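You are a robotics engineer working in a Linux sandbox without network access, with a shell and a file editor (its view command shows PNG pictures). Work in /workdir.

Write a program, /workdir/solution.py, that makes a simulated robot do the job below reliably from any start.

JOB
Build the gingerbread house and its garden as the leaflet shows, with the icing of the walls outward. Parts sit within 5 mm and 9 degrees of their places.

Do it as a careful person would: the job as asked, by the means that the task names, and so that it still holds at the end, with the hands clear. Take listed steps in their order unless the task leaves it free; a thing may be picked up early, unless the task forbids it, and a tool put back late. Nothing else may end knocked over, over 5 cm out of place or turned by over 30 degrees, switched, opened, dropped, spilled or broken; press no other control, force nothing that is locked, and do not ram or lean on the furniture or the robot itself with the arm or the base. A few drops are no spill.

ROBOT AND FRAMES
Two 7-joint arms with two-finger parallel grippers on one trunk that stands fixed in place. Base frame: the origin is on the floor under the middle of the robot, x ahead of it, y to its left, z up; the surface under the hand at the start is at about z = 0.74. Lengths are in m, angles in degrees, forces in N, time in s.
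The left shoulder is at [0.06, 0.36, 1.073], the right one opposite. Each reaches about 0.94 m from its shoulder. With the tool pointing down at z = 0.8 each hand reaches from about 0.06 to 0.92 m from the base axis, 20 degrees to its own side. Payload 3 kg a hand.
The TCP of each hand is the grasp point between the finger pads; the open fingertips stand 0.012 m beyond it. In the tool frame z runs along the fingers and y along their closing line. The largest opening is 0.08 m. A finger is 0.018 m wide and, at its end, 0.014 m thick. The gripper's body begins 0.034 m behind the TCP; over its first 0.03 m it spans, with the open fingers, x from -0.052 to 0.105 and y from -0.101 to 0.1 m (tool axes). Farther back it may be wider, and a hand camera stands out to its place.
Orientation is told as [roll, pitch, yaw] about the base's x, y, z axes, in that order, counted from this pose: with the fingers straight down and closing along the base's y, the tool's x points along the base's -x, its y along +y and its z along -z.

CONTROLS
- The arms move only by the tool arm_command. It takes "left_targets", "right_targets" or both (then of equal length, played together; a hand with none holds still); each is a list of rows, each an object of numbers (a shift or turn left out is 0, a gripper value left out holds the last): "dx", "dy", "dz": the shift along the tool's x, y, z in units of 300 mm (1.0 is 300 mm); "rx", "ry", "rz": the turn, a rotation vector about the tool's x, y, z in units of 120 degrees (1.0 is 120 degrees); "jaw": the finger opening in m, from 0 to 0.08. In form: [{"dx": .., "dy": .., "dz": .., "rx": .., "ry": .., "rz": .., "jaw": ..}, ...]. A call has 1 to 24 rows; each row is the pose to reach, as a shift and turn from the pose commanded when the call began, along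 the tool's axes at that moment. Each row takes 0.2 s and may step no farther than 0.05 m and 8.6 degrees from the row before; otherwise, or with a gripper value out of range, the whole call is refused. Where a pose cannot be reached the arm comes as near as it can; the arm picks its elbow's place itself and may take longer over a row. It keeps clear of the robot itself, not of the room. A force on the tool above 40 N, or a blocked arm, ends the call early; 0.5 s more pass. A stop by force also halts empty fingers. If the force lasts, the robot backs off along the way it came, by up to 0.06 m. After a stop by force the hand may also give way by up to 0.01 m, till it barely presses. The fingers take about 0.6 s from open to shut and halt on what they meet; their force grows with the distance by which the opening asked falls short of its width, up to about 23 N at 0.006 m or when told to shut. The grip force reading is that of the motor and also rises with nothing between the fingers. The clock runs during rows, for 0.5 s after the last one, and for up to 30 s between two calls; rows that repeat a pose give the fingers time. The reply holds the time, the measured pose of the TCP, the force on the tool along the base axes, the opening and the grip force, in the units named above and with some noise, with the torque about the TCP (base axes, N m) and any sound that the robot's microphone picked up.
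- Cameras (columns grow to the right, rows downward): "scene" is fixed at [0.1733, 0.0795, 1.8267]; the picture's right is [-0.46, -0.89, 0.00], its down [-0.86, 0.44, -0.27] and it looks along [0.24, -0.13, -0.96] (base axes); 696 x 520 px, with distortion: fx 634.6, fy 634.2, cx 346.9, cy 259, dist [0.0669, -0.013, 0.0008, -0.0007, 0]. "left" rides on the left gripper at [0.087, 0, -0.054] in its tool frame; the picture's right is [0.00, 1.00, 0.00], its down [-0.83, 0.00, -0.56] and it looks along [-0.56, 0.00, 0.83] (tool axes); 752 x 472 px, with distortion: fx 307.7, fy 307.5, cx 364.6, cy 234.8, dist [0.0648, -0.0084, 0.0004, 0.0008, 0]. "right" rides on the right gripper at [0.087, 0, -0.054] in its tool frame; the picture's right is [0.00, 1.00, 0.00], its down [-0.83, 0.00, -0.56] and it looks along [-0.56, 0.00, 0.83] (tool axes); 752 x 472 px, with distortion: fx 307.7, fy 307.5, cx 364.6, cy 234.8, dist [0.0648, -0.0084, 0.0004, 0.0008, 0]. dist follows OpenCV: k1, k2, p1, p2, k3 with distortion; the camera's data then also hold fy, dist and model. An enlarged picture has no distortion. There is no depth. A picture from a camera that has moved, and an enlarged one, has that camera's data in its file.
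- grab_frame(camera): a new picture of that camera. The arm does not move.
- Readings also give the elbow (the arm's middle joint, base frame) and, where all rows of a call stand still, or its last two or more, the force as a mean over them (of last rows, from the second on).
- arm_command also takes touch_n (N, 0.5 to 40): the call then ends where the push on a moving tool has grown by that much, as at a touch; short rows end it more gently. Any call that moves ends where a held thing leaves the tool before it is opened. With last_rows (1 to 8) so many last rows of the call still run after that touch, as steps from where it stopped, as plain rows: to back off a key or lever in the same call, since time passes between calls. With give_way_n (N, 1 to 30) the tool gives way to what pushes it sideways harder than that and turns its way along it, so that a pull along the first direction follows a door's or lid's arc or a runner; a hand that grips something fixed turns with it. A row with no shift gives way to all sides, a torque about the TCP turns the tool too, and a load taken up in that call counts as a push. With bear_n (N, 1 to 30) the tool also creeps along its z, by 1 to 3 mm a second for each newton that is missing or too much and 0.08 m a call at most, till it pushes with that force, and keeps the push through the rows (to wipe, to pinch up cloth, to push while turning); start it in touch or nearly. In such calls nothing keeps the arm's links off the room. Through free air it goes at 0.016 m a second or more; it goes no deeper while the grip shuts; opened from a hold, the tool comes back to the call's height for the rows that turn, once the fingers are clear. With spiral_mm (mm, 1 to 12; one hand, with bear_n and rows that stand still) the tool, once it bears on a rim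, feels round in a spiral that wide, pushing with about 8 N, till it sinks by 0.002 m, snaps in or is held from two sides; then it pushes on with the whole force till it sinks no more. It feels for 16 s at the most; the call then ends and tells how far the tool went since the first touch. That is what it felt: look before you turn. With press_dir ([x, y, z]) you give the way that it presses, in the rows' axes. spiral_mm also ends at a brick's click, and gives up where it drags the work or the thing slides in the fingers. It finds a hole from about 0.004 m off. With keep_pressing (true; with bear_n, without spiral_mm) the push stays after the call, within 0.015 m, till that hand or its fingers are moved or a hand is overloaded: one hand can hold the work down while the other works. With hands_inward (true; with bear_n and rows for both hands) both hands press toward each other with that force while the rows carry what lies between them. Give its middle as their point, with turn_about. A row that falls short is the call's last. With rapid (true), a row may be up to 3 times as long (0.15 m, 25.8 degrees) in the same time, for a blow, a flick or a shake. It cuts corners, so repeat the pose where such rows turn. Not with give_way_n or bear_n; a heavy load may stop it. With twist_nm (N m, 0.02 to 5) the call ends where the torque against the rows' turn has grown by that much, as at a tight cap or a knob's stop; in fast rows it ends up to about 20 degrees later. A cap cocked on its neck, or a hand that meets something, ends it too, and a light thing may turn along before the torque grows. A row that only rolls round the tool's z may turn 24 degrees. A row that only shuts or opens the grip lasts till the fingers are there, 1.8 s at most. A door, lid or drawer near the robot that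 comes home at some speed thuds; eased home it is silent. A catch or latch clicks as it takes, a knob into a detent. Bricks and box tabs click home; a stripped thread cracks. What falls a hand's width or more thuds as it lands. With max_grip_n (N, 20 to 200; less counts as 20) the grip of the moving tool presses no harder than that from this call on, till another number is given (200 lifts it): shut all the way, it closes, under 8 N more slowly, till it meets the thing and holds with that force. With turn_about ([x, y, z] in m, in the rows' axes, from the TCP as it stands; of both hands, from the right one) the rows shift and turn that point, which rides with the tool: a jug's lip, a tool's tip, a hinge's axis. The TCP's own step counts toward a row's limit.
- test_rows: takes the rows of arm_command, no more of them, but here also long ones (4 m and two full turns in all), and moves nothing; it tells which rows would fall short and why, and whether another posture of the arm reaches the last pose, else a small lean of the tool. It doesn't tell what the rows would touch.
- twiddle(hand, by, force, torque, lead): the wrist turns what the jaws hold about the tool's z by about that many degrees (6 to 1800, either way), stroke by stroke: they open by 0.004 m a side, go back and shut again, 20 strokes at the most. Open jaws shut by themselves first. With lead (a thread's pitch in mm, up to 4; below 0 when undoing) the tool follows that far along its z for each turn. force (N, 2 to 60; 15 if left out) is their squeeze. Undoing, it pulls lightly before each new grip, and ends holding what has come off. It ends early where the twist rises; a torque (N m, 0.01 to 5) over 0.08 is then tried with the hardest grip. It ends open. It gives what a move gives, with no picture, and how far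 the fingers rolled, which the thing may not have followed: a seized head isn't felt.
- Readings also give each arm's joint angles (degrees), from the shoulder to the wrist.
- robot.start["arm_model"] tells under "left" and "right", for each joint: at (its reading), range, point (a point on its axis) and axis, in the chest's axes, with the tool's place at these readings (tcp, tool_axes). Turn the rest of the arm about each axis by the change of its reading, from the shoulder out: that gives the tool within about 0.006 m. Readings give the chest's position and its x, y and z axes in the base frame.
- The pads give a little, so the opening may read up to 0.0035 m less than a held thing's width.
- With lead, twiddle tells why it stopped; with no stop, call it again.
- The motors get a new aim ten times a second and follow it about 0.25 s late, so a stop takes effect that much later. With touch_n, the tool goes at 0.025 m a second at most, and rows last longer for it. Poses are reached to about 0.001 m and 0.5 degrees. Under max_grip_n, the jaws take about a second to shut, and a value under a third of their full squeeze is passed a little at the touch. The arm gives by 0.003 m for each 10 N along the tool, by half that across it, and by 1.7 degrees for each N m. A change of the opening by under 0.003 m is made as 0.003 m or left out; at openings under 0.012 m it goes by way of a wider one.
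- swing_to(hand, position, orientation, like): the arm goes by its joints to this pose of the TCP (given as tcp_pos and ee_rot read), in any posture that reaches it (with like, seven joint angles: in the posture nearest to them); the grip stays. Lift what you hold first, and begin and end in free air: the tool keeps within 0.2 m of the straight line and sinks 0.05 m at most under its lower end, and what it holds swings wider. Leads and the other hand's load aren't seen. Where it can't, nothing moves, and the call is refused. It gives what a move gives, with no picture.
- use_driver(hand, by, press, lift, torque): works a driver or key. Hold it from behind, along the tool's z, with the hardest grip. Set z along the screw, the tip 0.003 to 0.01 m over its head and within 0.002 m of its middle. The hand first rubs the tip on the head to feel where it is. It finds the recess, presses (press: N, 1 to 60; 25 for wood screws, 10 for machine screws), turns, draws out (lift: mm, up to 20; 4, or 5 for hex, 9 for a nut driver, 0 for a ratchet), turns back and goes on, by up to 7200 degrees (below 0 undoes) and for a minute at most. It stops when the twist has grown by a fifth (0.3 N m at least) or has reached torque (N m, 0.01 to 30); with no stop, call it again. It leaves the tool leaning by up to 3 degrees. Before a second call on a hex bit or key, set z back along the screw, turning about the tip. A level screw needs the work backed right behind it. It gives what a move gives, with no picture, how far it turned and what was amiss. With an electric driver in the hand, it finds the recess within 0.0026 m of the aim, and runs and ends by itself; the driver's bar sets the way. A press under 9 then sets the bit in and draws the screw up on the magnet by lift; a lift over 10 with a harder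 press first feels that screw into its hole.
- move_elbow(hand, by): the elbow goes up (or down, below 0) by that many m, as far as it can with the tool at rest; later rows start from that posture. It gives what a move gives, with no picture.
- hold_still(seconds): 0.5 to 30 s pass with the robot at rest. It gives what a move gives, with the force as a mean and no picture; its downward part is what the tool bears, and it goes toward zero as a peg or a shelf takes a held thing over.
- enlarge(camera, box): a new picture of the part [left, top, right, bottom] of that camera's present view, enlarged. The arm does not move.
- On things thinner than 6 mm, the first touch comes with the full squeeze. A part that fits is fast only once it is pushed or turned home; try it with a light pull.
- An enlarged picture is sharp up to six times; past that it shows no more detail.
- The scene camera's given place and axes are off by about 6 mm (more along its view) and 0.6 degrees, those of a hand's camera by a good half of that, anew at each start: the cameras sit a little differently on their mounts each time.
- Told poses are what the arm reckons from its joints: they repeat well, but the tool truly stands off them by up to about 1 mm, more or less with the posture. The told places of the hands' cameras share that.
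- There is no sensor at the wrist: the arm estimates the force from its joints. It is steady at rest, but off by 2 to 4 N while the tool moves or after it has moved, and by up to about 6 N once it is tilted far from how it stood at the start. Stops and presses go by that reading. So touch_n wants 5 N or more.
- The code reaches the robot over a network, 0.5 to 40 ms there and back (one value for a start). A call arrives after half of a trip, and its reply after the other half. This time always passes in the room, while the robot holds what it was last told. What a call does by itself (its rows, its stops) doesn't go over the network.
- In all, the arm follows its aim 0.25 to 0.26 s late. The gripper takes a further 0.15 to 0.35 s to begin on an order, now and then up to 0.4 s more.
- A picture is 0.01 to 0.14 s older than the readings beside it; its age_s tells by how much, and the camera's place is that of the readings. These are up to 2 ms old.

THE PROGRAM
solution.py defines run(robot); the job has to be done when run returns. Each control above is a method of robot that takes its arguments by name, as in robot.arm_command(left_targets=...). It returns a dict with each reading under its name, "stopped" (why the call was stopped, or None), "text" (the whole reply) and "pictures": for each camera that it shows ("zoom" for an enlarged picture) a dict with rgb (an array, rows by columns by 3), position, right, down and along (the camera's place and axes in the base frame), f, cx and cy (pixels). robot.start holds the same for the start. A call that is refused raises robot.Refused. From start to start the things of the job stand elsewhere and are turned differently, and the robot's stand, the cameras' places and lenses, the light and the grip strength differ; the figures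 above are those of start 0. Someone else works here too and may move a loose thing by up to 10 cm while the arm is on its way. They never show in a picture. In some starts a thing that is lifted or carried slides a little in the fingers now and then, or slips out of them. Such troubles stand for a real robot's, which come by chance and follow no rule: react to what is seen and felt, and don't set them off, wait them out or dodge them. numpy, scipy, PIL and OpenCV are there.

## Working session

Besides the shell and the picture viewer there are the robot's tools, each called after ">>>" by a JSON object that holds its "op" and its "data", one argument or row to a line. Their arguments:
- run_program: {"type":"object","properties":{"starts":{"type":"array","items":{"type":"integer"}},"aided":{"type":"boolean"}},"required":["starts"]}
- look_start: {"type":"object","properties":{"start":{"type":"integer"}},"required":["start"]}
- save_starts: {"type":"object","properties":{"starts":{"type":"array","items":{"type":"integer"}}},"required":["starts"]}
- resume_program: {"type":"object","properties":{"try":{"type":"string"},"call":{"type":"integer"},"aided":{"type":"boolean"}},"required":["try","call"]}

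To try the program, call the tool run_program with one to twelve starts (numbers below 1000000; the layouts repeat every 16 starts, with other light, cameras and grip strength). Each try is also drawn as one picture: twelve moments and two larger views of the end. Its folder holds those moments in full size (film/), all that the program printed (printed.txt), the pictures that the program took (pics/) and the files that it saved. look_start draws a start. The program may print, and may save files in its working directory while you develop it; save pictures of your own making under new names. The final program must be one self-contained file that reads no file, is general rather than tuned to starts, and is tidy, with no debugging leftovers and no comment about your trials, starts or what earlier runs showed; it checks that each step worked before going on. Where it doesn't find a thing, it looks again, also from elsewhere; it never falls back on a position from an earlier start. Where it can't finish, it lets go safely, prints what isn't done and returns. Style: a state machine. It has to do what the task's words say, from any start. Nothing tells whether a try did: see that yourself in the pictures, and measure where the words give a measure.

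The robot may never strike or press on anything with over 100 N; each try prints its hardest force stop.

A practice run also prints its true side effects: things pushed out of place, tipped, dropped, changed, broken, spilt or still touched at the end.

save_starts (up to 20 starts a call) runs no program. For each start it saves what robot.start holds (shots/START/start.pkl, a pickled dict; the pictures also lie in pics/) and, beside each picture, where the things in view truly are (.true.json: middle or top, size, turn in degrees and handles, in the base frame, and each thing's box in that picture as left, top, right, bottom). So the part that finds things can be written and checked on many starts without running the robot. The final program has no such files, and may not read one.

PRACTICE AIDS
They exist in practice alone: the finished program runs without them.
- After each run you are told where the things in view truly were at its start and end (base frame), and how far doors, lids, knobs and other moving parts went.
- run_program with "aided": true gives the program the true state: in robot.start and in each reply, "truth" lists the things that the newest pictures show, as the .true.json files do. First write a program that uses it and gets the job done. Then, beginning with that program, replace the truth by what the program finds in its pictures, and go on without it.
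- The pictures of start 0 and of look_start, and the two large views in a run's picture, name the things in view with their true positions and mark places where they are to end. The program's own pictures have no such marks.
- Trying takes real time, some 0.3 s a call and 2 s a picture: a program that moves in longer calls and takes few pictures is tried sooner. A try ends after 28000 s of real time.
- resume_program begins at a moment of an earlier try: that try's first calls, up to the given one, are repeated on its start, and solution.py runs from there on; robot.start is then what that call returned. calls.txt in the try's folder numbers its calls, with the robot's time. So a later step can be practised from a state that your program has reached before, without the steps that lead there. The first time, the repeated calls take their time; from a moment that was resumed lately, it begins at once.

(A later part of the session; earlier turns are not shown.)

```bash
cd /workdir; wc -l dev/src/*.py; cat dev/src/10_geometry.py dev/src/20_shapes.py
```

```text
    92 dev/src/10_geometry.py
   195 dev/src/20_shapes.py
   313 dev/src/30_vision.py
    83 dev/src/35_search.py
   171 dev/src/40_parts.py
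   212 dev/src/50_arm.py
   286 dev/src/60_plan.py
   390 dev/src/65_world.py
   414 dev/src/70_job.py
  2156 total
"""Builds the gingerbread house and its garden.

The job is a state machine (class Job): survey the table, then for each part of the leaflet
find it, plan a grip, pick it, carry it, seat it and verify it.  Things are found by fitting
their shapes to the pictures of the hand cameras, which are calibrated on the holes of the base.

Lengths are in mm and angles in degrees; a pose is a 4x4 matrix in the robot's base frame.
"""
import itertools
from collections import namedtuple
from enum import Enum
from functools import cached_property

import cv2
import numpy as np
from scipy import ndimage
from scipy.optimize import least_squares
from scipy.spatial import ConvexHull
from scipy.spatial.transform import Rotation


# ------------------------------------------------------------------------------------- geometry

def frame(place=(0, 0, 0), rx=0.0, ry=0.0, rz=0.0):
    """The pose at a place, turned about x, y and z in that order."""
    pose = np.eye(4)
    pose[:3, :3] = Rotation.from_euler("xyz", [rx, ry, rz], degrees=True).as_matrix()
    pose[:3, 3] = place
    return pose


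def twist(vector):
    """The pose (or poses) of a shift and a rotation vector."""
    vector = np.asarray(vector, float)
    pose = np.zeros(vector.shape[:-1] + (4, 4))
    pose[..., :3, :3] = Rotation.from_rotvec(vector[..., 3:], degrees=True).as_matrix()
    pose[..., :3, 3] = vector[..., :3]
    pose[..., 3, 3] = 1
    return pose


def offset(origin, pose):
    """The shift and the rotation vector that lead from origin to pose, in the axes of origin."""
    step = inverse(origin) @ pose
    return np.r_[step[:3, 3], Rotation.from_matrix(step[:3, :3]).as_rotvec(degrees=True)]


def inverse(pose):
    return np.linalg.inv(pose)


def moved(pose, points):
    """The points, given in the frame of a pose (or of several), in the frame outside it."""
    points = np.asarray(points, float)
    if pose.ndim == 2:
        return points @ pose[:3, :3].T + pose[:3, 3]
    return points @ pose[:, :3, :3].transpose(0, 2, 1) + pose[:, None, :3, 3]


def shifted(pose, shift):
    pose = pose.copy()
    pose[..., :3, 3] += shift
    return pose


def raised(pose, height):
    return shifted(pose, (0, 0, height))


def norm(vectors):
    return np.linalg.norm(vectors, axis=-1)


def unit(vectors):
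    return vectors / (norm(vectors)[..., None] + 1e-12)


def angle(a, b):
    return np.degrees(np.arccos(np.clip((unit(np.asarray(a, float)) * unit(np.asarray(b, float))).sum(-1), -1, 1)))


def heading(vector):
    return np.degrees(np.arctan2(vector[1], vector[0]))


def ramp(value, zero, one):
    return np.clip((value - zero) / (one - zero), 0, 1)


UP = np.array([0.0, 0.0, 1.0])
DOWN = frame(ry=180)
HALF_TURN = frame(rz=180)


# --------------------------------------------------------------------------------------- shapes

GINGER, WOOD, RED, GREEN, YELLOW, WHITE, DARK = (1 << bit for bit in range(7))
STRIPED = RED | WHITE

Rim = namedtuple("Rim", "point tangent outward faces colour")


class Shape:
    """A solid made of convex pieces, each a cloud of corners with a colour, and of dark holes in its top.

    It looks the same after each of spins equal turns about its z.
    """

    def __init__(self, pieces, holes=(), spins=1, spacing=2.5, rim_above=-np.inf):
        self.pieces = [np.asarray(corners, float) for corners, _ in pieces]
        self.colours = np.array([colour for _, colour in pieces])
        self.corners = np.vstack(self.pieces)
        self.centre = (self.corners.min(0) + self.corners.max(0)) / 2
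        self.radius = norm(self.corners - self.centre).max()
        self.holes = holes
        self.spins = np.array([frame(rz=360 * k / spins) for k in range(spins)])
        self.hulls = [ConvexHull(corners) for corners in self.pieces]
        self.planes = [np.unique(hull.equations.round(5), axis=0) for hull in self.hulls]
        samples = [sample for hull, colour in zip(self.hulls, self.colours)
                   for sample in self._edges(hull, colour, spacing) if sample[0][2] > rim_above]
        samples += [sample for hole in holes for sample in self._hole(hole)]
        self.rim = Rim(*(np.array(column) for column in zip(*samples)))
        self.core, self.core_colour = self._core()

    @staticmethod
    def _edges(hull, colour, spacing):
        for face, (corners, neighbours) in enumerate(zip(hull.simplices, hull.neighbors)):
            for opposite, other in enumerate(neighbours):
                normals = hull.equations[[face, other], :3]
                if other > face and normals[0] @ normals[1] < 0.9999:
                    a, b = hull.points[np.delete(corners, opposite)]
                    for point in along(a, b, spacing):
                        yield point, unit(b - a), normals.sum(0), normals, colour

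    @staticmethod
    def _hole(outline):
        for a, b in zip(outline, np.roll(outline, -1, 0)):
            outward = np.cross(unit(b - a), UP)
            for point in along(a, b, 3.0):
                yield point, unit(b - a), outward, (UP - 1.5 * outward, -UP), DARK

    def _core(self):
        """Points spread through the solid, with their colours."""
        random = np.random.default_rng(0)
        share = np.array([hull.area for hull in self.hulls])
        points, colours = [], []
        for corners, planes, colour, count in zip(self.pieces, self.planes, self.colours, 80 * share / share.sum()):
            cloud = random.uniform(corners.min(0), corners.max(0), (2000, 3))
            cloud = cloud[(cloud @ planes[:, :3].T + planes[:, 3]).max(1) < -1.0]
            gap = norm(cloud - cloud.mean(0))
            for _ in range(max(int(count), 6)):
                points.append(cloud[np.argmax(gap)])
                colours.append(colour)
                gap = np.minimum(gap, norm(cloud - points[-1]))
        return np.array(points), np.array(colours)

    def squashed(self, axis, ratio):
        """The shape as it is when pressed to a share of its width along an axis."""
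        return Shape([(corners + (ratio - 1) * np.outer((corners - self.centre) @ axis, axis), colour)
                      for corners, colour in zip(self.pieces, self.colours)], spins=len(self.spins))

    @cached_property
    def skin(self):
        """The corners, and points along the edges and over the faces."""
        faces = [along(start, end, 5.0) for hull in self.hulls for a, b, c in hull.points[hull.simplices]
                 for start, end in zip(np.linspace(a, b, 24), np.linspace(a, c, 24))]
        return np.vstack([thinned(self.corners, 2.0), thinned(self.rim.point, 3.5), thinned(np.vstack(faces), 8.0)])


class Body:
    """A shape at a pose."""

    def __init__(self, shape, pose=None):
        self.shape, self.pose = shape, pose

    @property
    def centre(self):
        return moved(self.pose, self.shape.centre)


def difference(shape, pose, other):
    """How far the shape's middle is shifted between two poses, and the least angle by which it is turned."""
    shift = norm(moved(pose, shape.centre) - moved(other, shape.centre))
    if len(shape.spins) > 2:
        turn = angle(pose[:3, 2], other[:3, 2])
        return shift, min(turn, 180 - turn) if shape is STICK else turn
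    return shift, min(norm(offset(pose @ spin, other)[3:]) for spin in shape.spins)


def along(a, b, spacing):
    count = max(1, int(round(norm(b - a) / spacing)))
    return a + (np.arange(count)[:, None] + 0.5) / count * (b - a)


def thinned(points, spacing):
    return points[np.unique(np.round(points / spacing), axis=0, return_index=True)[1]]


def box(xs, ys, zs):
    return np.array(list(itertools.product(xs, ys, zs)), float)


def turned(profile, sides=20):
    """The corners of a solid of revolution about z, from (radius, height) pairs."""
    turns = np.arange(sides) * 2 * np.pi / sides
    return np.array([(r * np.cos(a), r * np.sin(a), z) for r, z in profile for a in turns])


def rod(a, b, radius):
    axis = unit(np.subtract(b, a))
    side = unit(np.cross(axis, (0.0, 1.0, 0.0)))
    ring = turned([(radius, 0)], 12) @ np.array([side, np.cross(axis, side), axis])
    return np.vstack([ring + a, ring + b])


def slab(half_x, half_y, radius, bottom, top=0.0):
    ring = turned([(radius, bottom), (radius, top)], 16) @ frame(rz=11.25)[:3, :3]
    return ring + np.sign(ring) * (half_x - radius, half_y - radius, 0)


def biscuit(middles, sides=(), tab=None):
    """A plate in the xz plane, from the right halves of its middle pieces and from its pieces on the right."""
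    outlines = [[(sign * x, z) for x, z in half for sign in (1, -1)] for half in middles]
    outlines += [[(sign * x, z) for x, z in side] for side in sides for sign in (1, -1)]
    pieces = [[(x, y, z) for x, z in outline for y in (-4, 4)] for outline in outlines]
    if tab:
        pieces.append(np.vstack([box((-tab, tab), (-4, 4), (0, -11)), box((3 - tab, tab - 3), (-1.5, 1.5), (-14,))]))
    return Shape([(corners, GINGER) for corners in pieces], spins=2)


def slot(x, y, half_x, half_y):
    return np.array([(x + i * half_x, y + j * half_y, -1.3) for i, j in ((1, 1), (-1, 1), (-1, -1), (1, -1))])


def bore(x, y, radius):
    return turned([(radius, -1.3)], 16 if radius > 4 else 10) + (x, y, 0)


def cane():
    bend = [(12 - 12 * np.cos(a), 0, 46 + 12 * np.sin(a)) for a in np.linspace(0, np.pi, 7)]
    spine = np.array([(0, 0, -14)] + bend + [(24, 0, 39.5)], float)
    return Shape([(rod(a - unit(b - a) * (a[2] > 0), b, 4.9), STRIPED) for a, b in zip(spine, spine[1:])])


GABLE = biscuit([[(46, 0), (46, 63.3), (2.2, 94)]],
                [[(46, 38), (58.5, 45.5), (56, 56.3), (46, 63.3)],
                 [(58.5, 45.5), (66.5, 57.5), (61, 61.5), (56, 56.3)]], tab=30)
WALL = biscuit([[(41, 0), (41, 60)]], tab=24)
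FENCE = biscuit([[(38, 0), (38, 24)]], [[(x - 9.5, 24), (x + 9.5, 24), (x, 32)] for x in (9.5, 28.5)], tab=22)
LOWER_TREE = biscuit([[(31, 0), (31, 2), (17, 22)], [(25.5, 22), (20, 31)]],
                     [[(4.6, 31), (20, 31), (12, 44), (4.6, 44)], [(4.6, 44), (19.5, 44), (7.3, 64), (4.6, 64)]], tab=14)
UPPER_TREE = biscuit([[(20, 31), (12, 44)], [(19.5, 44), (0.3, 76)]],
                     [[(4.6, 0), (31, 0), (31, 2), (17, 22), (4.6, 22)], [(4.6, 22), (25.5, 22), (20, 31), (4.6, 31)]])
ROOF = Shape([(turned([(10, 7), (10, 19.5), (8, 22)]), RED), (box((-33, 33), (-62, 62), (0, 7)), GINGER)],
             spins=2)
STICK = Shape([(turned([(7, -60), (7, 60)]), STRIPED)], spins=24)
CANE = cane()
LOLLIPOP = Shape([(moved(frame(rx=90), turned([(13, -5), (15, -3), (15, 3), (13, 5)], 28)), YELLOW),
                  (turned([(2.3, -60), (2.3, -14)], 10), WHITE)], spins=2)
GUMDROP_PROFILE = [(8.5, 0), (9, 1), (8.6, 14), (7.8, 17.5), (6.2, 20)]
RED_GUMDROP = Shape([(turned(GUMDROP_PROFILE), RED)], spins=24)
GREEN_GUMDROP = Shape([(turned(GUMDROP_PROFILE), GREEN)], spins=24)

WALL_FACE = box(np.arange(-34, 35, 1.5), (-4.1,), np.arange(6, 55, 1.5))

BASE_HOLES = ([slot(0, y, 30.5, 4.25) for y in (-16, 76)] + [bore(-116, -38, 2.8)]
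              + [hole for side in (-1, 1) for hole in (
                  slot(42 * side, 30, 4.25, 24.5), slot(108 * side, 44, 14.5, 4.25), slot(98 * side, -90, 22.5, 4.25),
                  bore(21 * side, -52, 9.7), bore(21 * side, -90, 9.7), bore(62 * side, -52, 5.1))])
BASE_HEIGHT, TRAY_HEIGHT = 20.0, 18.0
BASE = Shape([(slab(146.8, 106.8, 15, -BASE_HEIGHT), WHITE), (slab(150, 110, 15, -BASE_HEIGHT, -15), WHITE)],
             BASE_HOLES, spacing=8, rim_above=-0.1)
RACK = Shape([(slab(110, 145, 8, -TRAY_HEIGHT), WOOD)], spacing=6)
BOARD = Shape([(slab(110, 145, 8, -TRAY_HEIGHT), WOOD)]
              + [(box((x - 4, x + 4), (y - 2.5, y + 2.5), (0, 8)), 0) for x in (-45, 45) for y in (-27.5, -8.5)],
              spacing=6)
LEAFLET = Shape([([(x, y, z) for x in (-230, 230) for y, z in ((0, 0), (120, 275), (150, 275), (260, 0))], WHITE)],
                spacing=50)
NEIGHBOURS = Shape([(box((-700, -160), (-250, 400), (-TRAY_HEIGHT, 60)), 0)], spacing=200)

FINGER = Shape([(box((-9, 9), (0, 14.5), (-7, 12)), DARK),
                (np.vstack([box((-9, 9), (2, 15), (-7,)), box((-10.5, 10.5), (2, 26), (-25, -34))]), WHITE)])
PALM = Shape([(np.vstack([box((-19, 19), (-101, 101), (-34,)), box((-31, 31), (-101, 101), (-100, -110))]), WHITE),
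              (box((-52, -20), (-16, 16), (-46, -82)), DARK),
              ([(x, y, -h) for x, h in ((76, 62), (97, 49), (111, 69), (91, 83)) for y in (-14, 14)], DARK),
              ([(x, y, -h) for x, h in ((25, 88), (25, 102), (80, 66), (90, 80)) for y in (-10, 10)], DARK),
              (turned([(46, -105), (46, -160)], 12), WHITE)], spacing=4)
```

```bash
cd /workdir; cat dev/src/30_vision.py dev/src/35_search.py
```

```text
# --------------------------------------------------------------------------------------- vision

def likeness(rgb, white=None):
    """How much each pixel looks like each of the seven colours, from 0 to 1.

    Unless it is told how bright white is, white is judged against the rest of its row.
    """
    hue, sat, val = np.moveaxis(cv2.cvtColor(rgb / np.float32(255), cv2.COLOR_RGB2HSV), -1, 0)
    dull = 0.33 if white else np.clip(0.75 * sat.max(-1, keepdims=True), 0.33, 0.45)
    white = white or np.maximum(rgb.min(-1).max(-1, keepdims=True), 110)
    hue = (hue + 60) % 360 - 60
    lit = ramp(val, 0.04, 0.1)
    pale = rgb.min(-1) / white
    past_red = ramp(hue - np.minimum(5 + 14 * val, 12), -2.5, 2.5)
    past_ginger = ramp(hue - 15 * sat - 12 * val, 7.5, 13)
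    past_wood = ramp(hue + 30 * sat, 56, 62) * ramp(hue, 33, 38)
    past_yellow = ramp(hue, 65, 85)
    return np.stack([past_red * (1 - past_ginger) * ramp(sat, 0.3, 0.5) * lit,
                     past_ginger * (1 - past_wood) * ramp(sat, 0.2, 0.32) * ramp(val, 0.08, 0.2),
                     (1 - past_red) * ramp(hue, -25, -15) * ramp(sat, 0.22, 0.42) * ramp(val, 0.08, 0.18),
                     past_yellow * ramp(hue, 185, 165) * ramp(sat, 0.15, 0.3) * lit,
                     past_wood * (1 - past_yellow) * ramp(sat, 0.25, 0.4) * ramp(val, 0.15, 0.25),
                     ramp(pale, 0.42, 0.68) * ramp(sat, dull, dull - 0.13),
                     ramp(pale, 0.62, 0.36)], -1).astype(np.float32)


def channels(colour):
    """The seven flags of a colour, or of each of several."""
    return (np.asarray(colour)[..., None] >> np.arange(7) & 1).astype(np.float32)


def cast(origin, rays, bodies):
    """For each ray: how far it gets, which of the bodies it meets (-1 for none) and the colour there."""
    reach, which, colour = np.full(len(rays), np.inf), np.full(len(rays), -1), np.zeros(len(rays), int)
    for index, body in enumerate(bodies):
        near = np.flatnonzero(norm(np.cross(rays, body.centre - origin)) < body.shape.radius)
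        if not near.size:
            continue
        start, ways = moved(inverse(body.pose), origin), rays[near] @ body.pose[:3, :3]
        for planes, paint in zip(body.shape.planes, body.shape.colours):
            enter, leave = crossing(planes, start, ways)
            hit = (enter < leave) & (enter > 10) & (enter < reach[near])
            reach[near[hit]], which[near[hit]], colour[near[hit]] = enter[hit], index, paint
    return reach, which, colour


def crossing(planes, starts, ways):
    """Where lines enter and leave a convex piece."""
    slope = ways @ planes[:, :3].T + 1e-9
    reach = -(starts @ planes[:, :3].T + planes[:, 3]) / slope
    return np.where(slope < 0, reach, -np.inf).max(-1), np.where(slope > 0, reach, np.inf).min(-1)


Edges = namedtuple("Edges", "point seen normal pixel expected")


class Camera:
    """A camera at a pose, with the lens told in one of its pictures and the hands that may stand in its view."""

    def __init__(self, picture, pose, hands):
        self.pose, self.hands = pose, hands
        self.focus = np.array([picture["f"], picture.get("fy", picture["f"])])
        self.middle = np.array([picture["cx"], picture["cy"]]) - 0.5
        self.lens = np.array(picture.get("dist", np.zeros(5)))[:4]
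        self.size = np.array(picture["rgb"].shape[1::-1])

    @property
    def origin(self):
        return self.pose[:3, 3]

    def project(self, points):
        """The pixels of points, and whether they lie in the picture."""
        local = moved(inverse(self.pose), points).astype(np.float32)
        depth = np.maximum(local[..., 2], 1)
        x, y = np.clip(local[..., 0] / depth, -1.6, 1.6), np.clip(local[..., 1] / depth, -1.6, 1.6)
        k1, k2, p1, p2 = self.lens.astype(np.float32)
        rr = x * x + y * y
        swell = 1 + rr * (k1 + k2 * rr)
        u = (x * swell + 2 * p1 * x * y + p2 * (rr + 2 * x * x)) * self.focus[0] + self.middle[0]
        v = (y * swell + 2 * p2 * x * y + p1 * (rr + 2 * y * y)) * self.focus[1] + self.middle[1]
        inside = (u > 0) & (v > 0) & (u < self.size[0] - 1) & (v < self.size[1] - 1) & (local[..., 2] > 10)
        return np.stack([u, v], -1).astype(np.float32), inside

    def sees(self, points, scene, margin=2.0):
        """Whether each point lies in the picture with nothing before it."""
        reach = cast(self.origin, unit(points - self.origin), scene + self.hands)[0]
        return self.project(points)[1] & (reach > norm(points - self.origin) - margin)

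    def outline(self, body, scene):
        """The samples of the body's rim that stand out against what lies behind them."""
        rim, turn = body.shape.rim, body.pose[:3, :3]
        facing = np.einsum("sfk,sk->sf", rim.faces, moved(inverse(body.pose), self.origin) - rim.point) > 0
        index = np.flatnonzero(facing[:, 0] != facing[:, 1])
        points, tangents = moved(body.pose, rim.point[index]), rim.tangent[index] @ turn.T
        normals = unit(np.cross(tangents, points - self.origin))
        normals *= np.sign((normals * (rim.outward[index] @ turn.T)).sum(1))[:, None]
        depth = norm(points - self.origin)
        aside = np.maximum(0.8, 1.5 * depth / self.focus[0])[:, None] * normals
        reach, which, behind = (values.reshape(2, -1) for values in cast(
            self.origin, unit(np.vstack([points - aside, points + aside]) - self.origin), [body] + scene + self.hands))
        colour = rim.colour[index] & ~behind[1]
        good = ((which[0] == 0) & (reach[1] > depth - 4) & (colour > 0) & self.project(points)[1]
                & (np.abs((tangents * unit(points - self.origin)).sum(1)) < 0.94))
        return index[good], points[good], tangents[good], normals[good], colour[good]

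    def information(self, body, scene, point):
        """What a picture would tell about the body's shift and turn at a point, as the inverse of a covariance."""
        index, points, _, normals, colour = self.outline(body, scene)
        slopes = np.c_[normals, np.radians(np.cross(points - point, normals))]
        weight = np.where(colour == body.shape.rim.colour[index], 1, 0.4) * min(0.3, 20 / max(len(index), 1))
        return slopes.T * weight @ slopes / 0.5 ** 2


class View(Camera):
    """A camera with its picture."""

    def __init__(self, picture, pose, hands, gain):
        super().__init__(picture, pose, hands)
        self.rgb = cv2.GaussianBlur(picture["rgb"].astype(np.float32), (0, 0), 0.6) * np.float32(gain)
        self.maps = {}

    def sample(self, image, points):
        """The image at a two-dimensional array of points, and whether each lies in it."""
        pixels, inside = self.project(points)
        return cv2.remap(image, pixels, None, cv2.INTER_LINEAR), inside

    def tint(self, points):
        """The colour cast at points that should be white."""
        rgb, inside = self.sample(self.rgb, points[None])
        white = np.median(rgb[inside], 0)
        return white / white.mean()

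    def cover(self, bodies, colour=-1):
        """The pixels that the bodies, or their pieces of one colour, take up."""
        mask = np.zeros(self.rgb.shape[:2], np.uint8)
        for body in bodies:
            for corners in itertools.compress(body.shape.pieces, body.shape.colours & colour):
                pixels, inside = self.project(moved(body.pose, np.linspace(corners, corners.mean(0), 3).reshape(-1, 3)))
                if inside.any():
                    cv2.fillConvexPoly(mask, cv2.convexHull(np.int32(pixels + 0.5)), 1)
        return cv2.dilate(mask, np.ones((5, 5))) > 0

    def map(self, colour):
        """A picture of 1 where the colour is, -1 where it is not and 0 where the robot hides the view."""
        if colour not in self.maps:
            ours = np.minimum(likeness(self.rgb, 200.0) @ channels(colour), 1)
            self.maps[colour] = np.float32((2 * ours - 1) * ~self.cover(self.hands))
        return self.maps[colour]

    def edges(self, body, scene, reach):
        """Looks across the body's outline, as far as reach, for the steps where its colour ends."""
        index, points, tangents, normals, colour = self.outline(body, scene)
        if len(index) < 4:
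            return None
        pixel = np.median(norm(points - self.origin)) / self.focus[0]
        step = max(0.7 * pixel, reach / 12)
        across = np.arange(-int(reach / step) - 6, int(reach / step) + 7) * step
        rgb, inside = self.sample(self.rgb, points[:, None] + across[:, None] * normals[:, None])
        ours = np.minimum((likeness(rgb) * channels(colour)[:, None]).sum(-1), 1)
        ours = ndimage.grey_closing(ours, size=(1, int(3 / step) | 1))
        drop = ndimage.correlate1d(ours, np.array([1, 1, 1, 0, -1, -1, -1]) / 3)[:, 5:-5]
        rows = np.arange(len(index))[:, None]
        best = np.argmax(drop * (1 - 0.35 * (across[5:-5] / (reach + step)) ** 2), 1)[:, None]
        window = rgb[rows, best + np.arange(11)]
        change = unit(window[:, 1:4].mean(1) - window[:, 7:10].mean(1))
        slope = np.einsum("stk,sk->st", window[:, :-2] - window[:, 2:], change)
        peak = 2 + np.argmax(slope[:, 2:7], 1)[:, None]
        before, at, after = slope[rows, peak + (-1, 0, 1)].T
        fine = np.clip(0.5 * (before - after) / np.minimum(before - 2 * at + after, -1e-3), -1, 1)
        shift = across[(best + peak + 1)[:, 0]] + fine * step
        found = (drop[rows, best][:, 0] > 0.3) & inside[rows, best + 5][:, 0]
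        seen = (points + shift[:, None] * normals)[found]
        expected = np.where(colour == body.shape.rim.colour[index], 1, 0.5).sum()
        return Edges(body.shape.rim.point[index[found]], seen, unit(np.cross(tangents[found], seen - self.origin)),
                     pixel, expected)

    def fill(self, body, scene):
        """The share of the body's visible area that has its colour, and the share of the body that is visible."""
        points = moved(body.pose, body.shape.core)
        _, which, colour = cast(self.origin, unit(points - self.origin), [body] + scene + self.hands)
        rgb, inside = self.sample(self.rgb, points[None])
        shown = inside[0] & (which == 0)
        ours = np.minimum((likeness(rgb, 170.0)[0] * channels(colour)).sum(-1), 1)
        return ours[shown].sum() / max(shown.sum(), 1), shown.mean()

    def icing(self, wall, scene):
        """Evidence that the -y face of a wall is the iced one; below zero where it is seen to be plain."""
        points = moved(wall.pose, WALL_FACE)
        squarely = ramp(angle(self.origin - wall.centre, -wall.pose[:3, 1]), 78, 60)
        blue = self.sample(self.rgb, points[None])[0][0, self.sees(points, scene), 2]
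        return squarely * (blue.size and ((blue > 1.8 * np.median(blue) + 6).sum() - 0.025 * blue.size))


Fit = namedtuple("Fit", "pose quality last support covariance")
FREE = (10, 10, 10, 20, 20, 20)
SLIDING = (10, 10, 0.5, 0.05, 0.05, 5)


def fit(body, views, scene, spread=FREE, reaches=(5, 3, 2, 1.5), axes=None):
    """Moves the body's outline onto the edges in the views.

    spread is how far it may shift along and turn about the given axes (else its own).  The result's quality,
    from 0 to 1, tells how well all views agree with it, and last the same for the last view alone.
    """
    axes = shifted(body.pose, body.centre - body.pose[:3, 3]) if axes is None else axes
    start, count = inverse(axes) @ body.pose, len(views)
    prior = np.r_[spread, np.repeat([0.7] * (count - 1) + [0.15], 3)] ** -2.0
    state, information = np.zeros(6 + 3 * count), np.diag(prior)

    def as_seen(k):
        return Body(body.shape, axes @ shifted(twist(state[:6]), state[6 + 3 * k:9 + 3 * k]) @ start)

    def misses(k, edges):
        points = moved(as_seen(k).pose, edges.point)
        return points, ((points - edges.seen) * edges.normal).sum(1)

    found = {}
    for reach in reaches:
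        found = {k: edges for k, view in enumerate(views) if (edges := view.edges(as_seen(k), scene, reach))}
        for tolerance in np.array([0.6, 0.35, 0.2, 0.2]) * reach:
            information, pull = np.diag(prior), -prior * state
            for k, edges in found.items():
                points, miss = misses(k, edges)
                normals = edges.normal @ axes[:3, :3]
                slopes = np.zeros((len(miss), len(state)))
                slopes[:, :3] = slopes[:, 6 + 3 * k:9 + 3 * k] = normals
                slopes[:, 3:6] = np.radians(np.cross(moved(inverse(axes), points) - state[:3], normals))
                weight = 1 / (1 + (miss / max(tolerance, 0.6 * edges.pixel)) ** 2) ** 1.5
                weight *= min(1, 60 / edges.expected) / (0.15 + 0.4 * edges.pixel) ** 2
                information += slopes.T * weight @ slopes
                pull -= slopes.T * weight @ miss
            state += np.linalg.solve(information, pull)
    scores = np.zeros((count, 3))
    for k, edges in found.items():
        support = ramp(np.abs(misses(k, edges)[1]) / (0.3 + 0.7 * edges.pixel), 2, 1).sum()
        fill, shown = views[k].fill(as_seen(k), scene)
        scores[k] = *np.multiply((min(support / edges.expected, 1), support), ramp(fill, 0.1, 0.75)), shown
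    quality = scores[:, 0] @ scores[:, 2] / max(scores[:, 2].sum(), 0.25)
    return Fit(axes @ twist(state[:6]) @ start, quality, scores[-1, 0], scores[:, 1].sum(), inverse(information)[:6, :6])


def fit_either(body, views, scene, tight, loose, margin, axes=None):
    """The fit within the tight spread, unless one within the loose spread is better by the margin."""
    near = fit(body, views, scene, tight, (2.5, 1.5), axes)
    far = fit(body, views, scene, loose, (8, 5, 3, 2, 1.5), axes)
    return far if far.quality > near.quality + margin else near


def plan_view(views, colour, xs, ys, z):
    """What the views show of a colour on a level, as an array over (y, x) from -1 to 1; 0 where none sees it."""
    points = np.stack(np.broadcast_arrays(xs[None, :], ys[:, None], z), -1)
    values = np.array([view.sample(view.map(colour), points)[0] for view in views])
    return np.float32(values.sum(0) / np.maximum((values != 0).sum(0), 1))


def match_template(views, colour, z, template, area, step, yaws, count=1):
    """The best places and turns, as (score, pose), of a template on a level: a function of x and y to weights."""
    xs, ys = np.arange(*area[0], step), np.arange(*area[1], step)
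    top = plan_view(views, colour, xs, ys, z)
    x, y = np.meshgrid(*[np.arange(-int(230 / step), int(230 / step) + 1) * step] * 2)
    best, turn = np.full(top.shape, -1, np.float32), np.zeros(top.shape)
    for yaw in yaws:
        cos, sin = np.cos(np.radians(yaw)), np.sin(np.radians(yaw))
        weights = np.float32(template(cos * x + sin * y, cos * y - sin * x))
        score = cv2.filter2D(top, -1, weights / np.abs(weights).sum(), borderType=cv2.BORDER_CONSTANT)
        turn[score > best] = yaw
        best = np.maximum(best, score)
    peaks = []
    for _ in range(count):
        row, column = np.unravel_index(np.argmax(best), best.shape)
        peaks.append((best[row, column], frame((xs[column], ys[row], z), rz=turn[row, column])))
        best[np.hypot(xs - xs[column], ys[:, None] - ys[row]) < 200] = -1
    return peaks


def slab_template(shape):
    """Weights for the top of a slab: for its face, against a band round it and against its holes."""
    def weights(x, y):
        beyond = np.maximum(np.abs(x) - shape.corners[:, 0].max(), np.abs(y) - shape.corners[:, 1].max())
        result = np.select([beyond < -20, beyond < 0, beyond < 16], [0.25, 1.0, -1.0])
        for hole in shape.holes:
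            (x0, y0, _), (x1, y1, _) = hole.min(0), hole.max(0)
            result[(x > x0) & (x < x1) & (y > y0) & (y < y1)] = -4
        return result
    return weights


def leaflet_template(x, y):
    """Weights for the foot of a leaflet that leans toward +y."""
    return np.select([(np.abs(x) < 205) & (y > 0) & (y < 30), (np.abs(x) < 228) & (y > -22) & (y < 8)], [1.0, -1.0])


def calibrate(shots, base):
    """The errors of the cameras' mounts, the offsets of the arms and the pose of the base.

    Each shot is (arm number, pose of the camera as told, fit of the base in its picture).
    """
    jitter = np.diag([0.35, 0.35, 0.35, 0.06, 0.06, 0.06]) ** 2
    whiten = [np.linalg.cholesky(np.linalg.inv(2 * found.covariance + jitter)).T for _, _, found in shots]
    spread = np.array([4, 4, 5, 0.6, 0.6, 0.6] * 2 + [1.0] * 6 + [50, 50, 1.0, 20])

    def unpack(x):
        return twist(x[:12].reshape(2, 6)), x[12:18].reshape(2, 3), base @ frame(x[18:21], rz=x[21])

    def errors(x):
        mounts, shifts, pose = unpack(x)
        misses = [weight @ offset(found.pose, told @ inverse(shifted(told @ mounts[arm], shifts[arm])) @ pose)
                  for (arm, told, found), weight in zip(shots, whiten)]
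        return np.concatenate(misses + [x / spread])

    return unpack(least_squares(errors, np.zeros(22), loss="soft_l1", f_scale=2.0).x)


def ground(points, slabs, table):
    """The height of the table, or of the slab on it, under each point."""
    height = np.full(points.shape[:-1], table)
    for body in slabs:
        local = moved(inverse(body.pose), points)
        height[(np.abs(local[..., :2]) < body.shape.pieces[0][:, :2].max(0)).all(-1)] = body.pose[2, 3]
    return height


class Search:
    """Looks for a loose thing in views of a scene, by where its colours agree in all of the views."""

    TURNS = twist(np.c_[np.zeros((2500, 3)), Rotation.random(2500, 0).as_rotvec(degrees=True)])

    def __init__(self, shape, views, scene, floor):
        self.shape, self.views, self.scene, self.floor = shape, views, scene, floor
        self.random = np.random.default_rng(0)
        self.mark = shape.colours[0]
        self.marked = shape.core[shape.core_colour == self.mark]
        self.maps = {colour: [self.unexplained(view, colour) for view in views] for colour in set(shape.colours)}

    def unexplained(self, view, colour):
        """The view's map of a colour with stripes and icing closed, and with 0 where known things have that colour."""
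        colour = RED if colour == STRIPED else colour
        image = view.map(colour)
        if self.mark == STRIPED or colour == GINGER:
            width = int(view.focus[0] / (45 if colour == GINGER else 30)) | 1
            image = cv2.morphologyEx(image, cv2.MORPH_CLOSE, cv2.getStructuringElement(cv2.MORPH_ELLIPSE, (width, width)))
        return image * ~view.cover(self.scene, colour)

    def seeds(self, area, count):
        """Points in the area, a pair of corners, where something of the thing's colour seems to be."""
        step, size = 4.0, norm(self.marked - self.marked.mean(0)).max()
        xs, ys, zs = (np.arange(low, high, step) for low, high in zip(*area))
        points = np.stack(np.meshgrid(zs, ys, xs, indexing="ij")[::-1], -1)
        votes = sum(np.maximum(view.sample(image, points.reshape(-1, len(xs), 3))[0], -0.5)
                    for view, image in zip(self.views, self.maps[self.mark])).reshape(points.shape[:3])
        votes = ndimage.gaussian_filter(np.maximum(votes - 0.8, 0) * (points[..., 2] > self.floor(points[0])),
                                        min(size / 3, 9) / step)
        seeds = []
        while len(seeds) < count and votes.max() > 0.03:
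            seeds.append(points.reshape(-1, 3)[np.argmax(votes)])
            votes[norm(points - seeds[-1]) < min(1.3 * size, 30)] = 0
        return seeds

    def agreement(self, poses, weights):
        """For each pose: how well the thing would lie within its colours in the views, and above the ground."""
        total = 0.0
        for colour, images in self.maps.items():
            points = moved(poses, self.shape.core[self.shape.core_colour == colour])
            values = sum(weight * view.sample(image, points)[0]
                         for view, image, weight in zip(self.views, images, weights) if weight) / weights.sum()
            total += (values - 2 * ramp(self.floor(points) - points[..., 2], 0, 8)).mean(1) / len(self.maps)
        return total

    def guesses(self, seed):
        """Some different poses near the seed that agree well with the views, each after its score."""
        weights = np.array([view.sees(seed + box((-5, 5), (-5, 5), (3,)), self.scene, 8).mean() for view in self.views])
        if np.count_nonzero(weights) < 2:
            return []
        anchor = frame(-self.marked.mean(0))
        poses, starts, guesses = frame(seed) @ self.TURNS, [], []
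        for pose in poses[np.argsort(-self.agreement(poses @ anchor, weights))[:200]]:
            if len(starts) < 4 and all(difference(self.shape, pose, other)[1] > 35 for other in starts):
                starts.append(pose)
        for pose in starts:
            spread = np.r_[np.ptp(self.marked, axis=0) / 7 + 1.5, 10, 10, 10]
            for _ in range(8):
                steps = self.random.normal(size=(120, 6)) * spread
                scores = self.agreement(pose @ twist(steps) @ anchor, weights)
                best = np.argsort(-scores)[:15]
                pose, spread = pose @ twist(steps[best].mean(0)), 0.4 * spread + 0.6 * steps[best].std(0)
            guesses.append((scores[best].mean(), pose @ anchor))
        return guesses

    def fits(self, area, count=6):
        """The fits of the shape in the area, the best first."""
        guesses = sorted((guess for seed in self.seeds(area, count) for guess in self.guesses(seed)), key=lambda g: -g[0])
        fits = [(score, fit(Body(self.shape, pose), self.views, self.scene, reaches=(6, 4, 2.5, 1.5)))
                for score, pose in guesses[:2 * count] if score > max(0.1, guesses[0][0] - 0.45)]
        return [found for _, found in sorted(fits, key=lambda pair: -pair[1].quality - 0.5 * pair[0])]
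```

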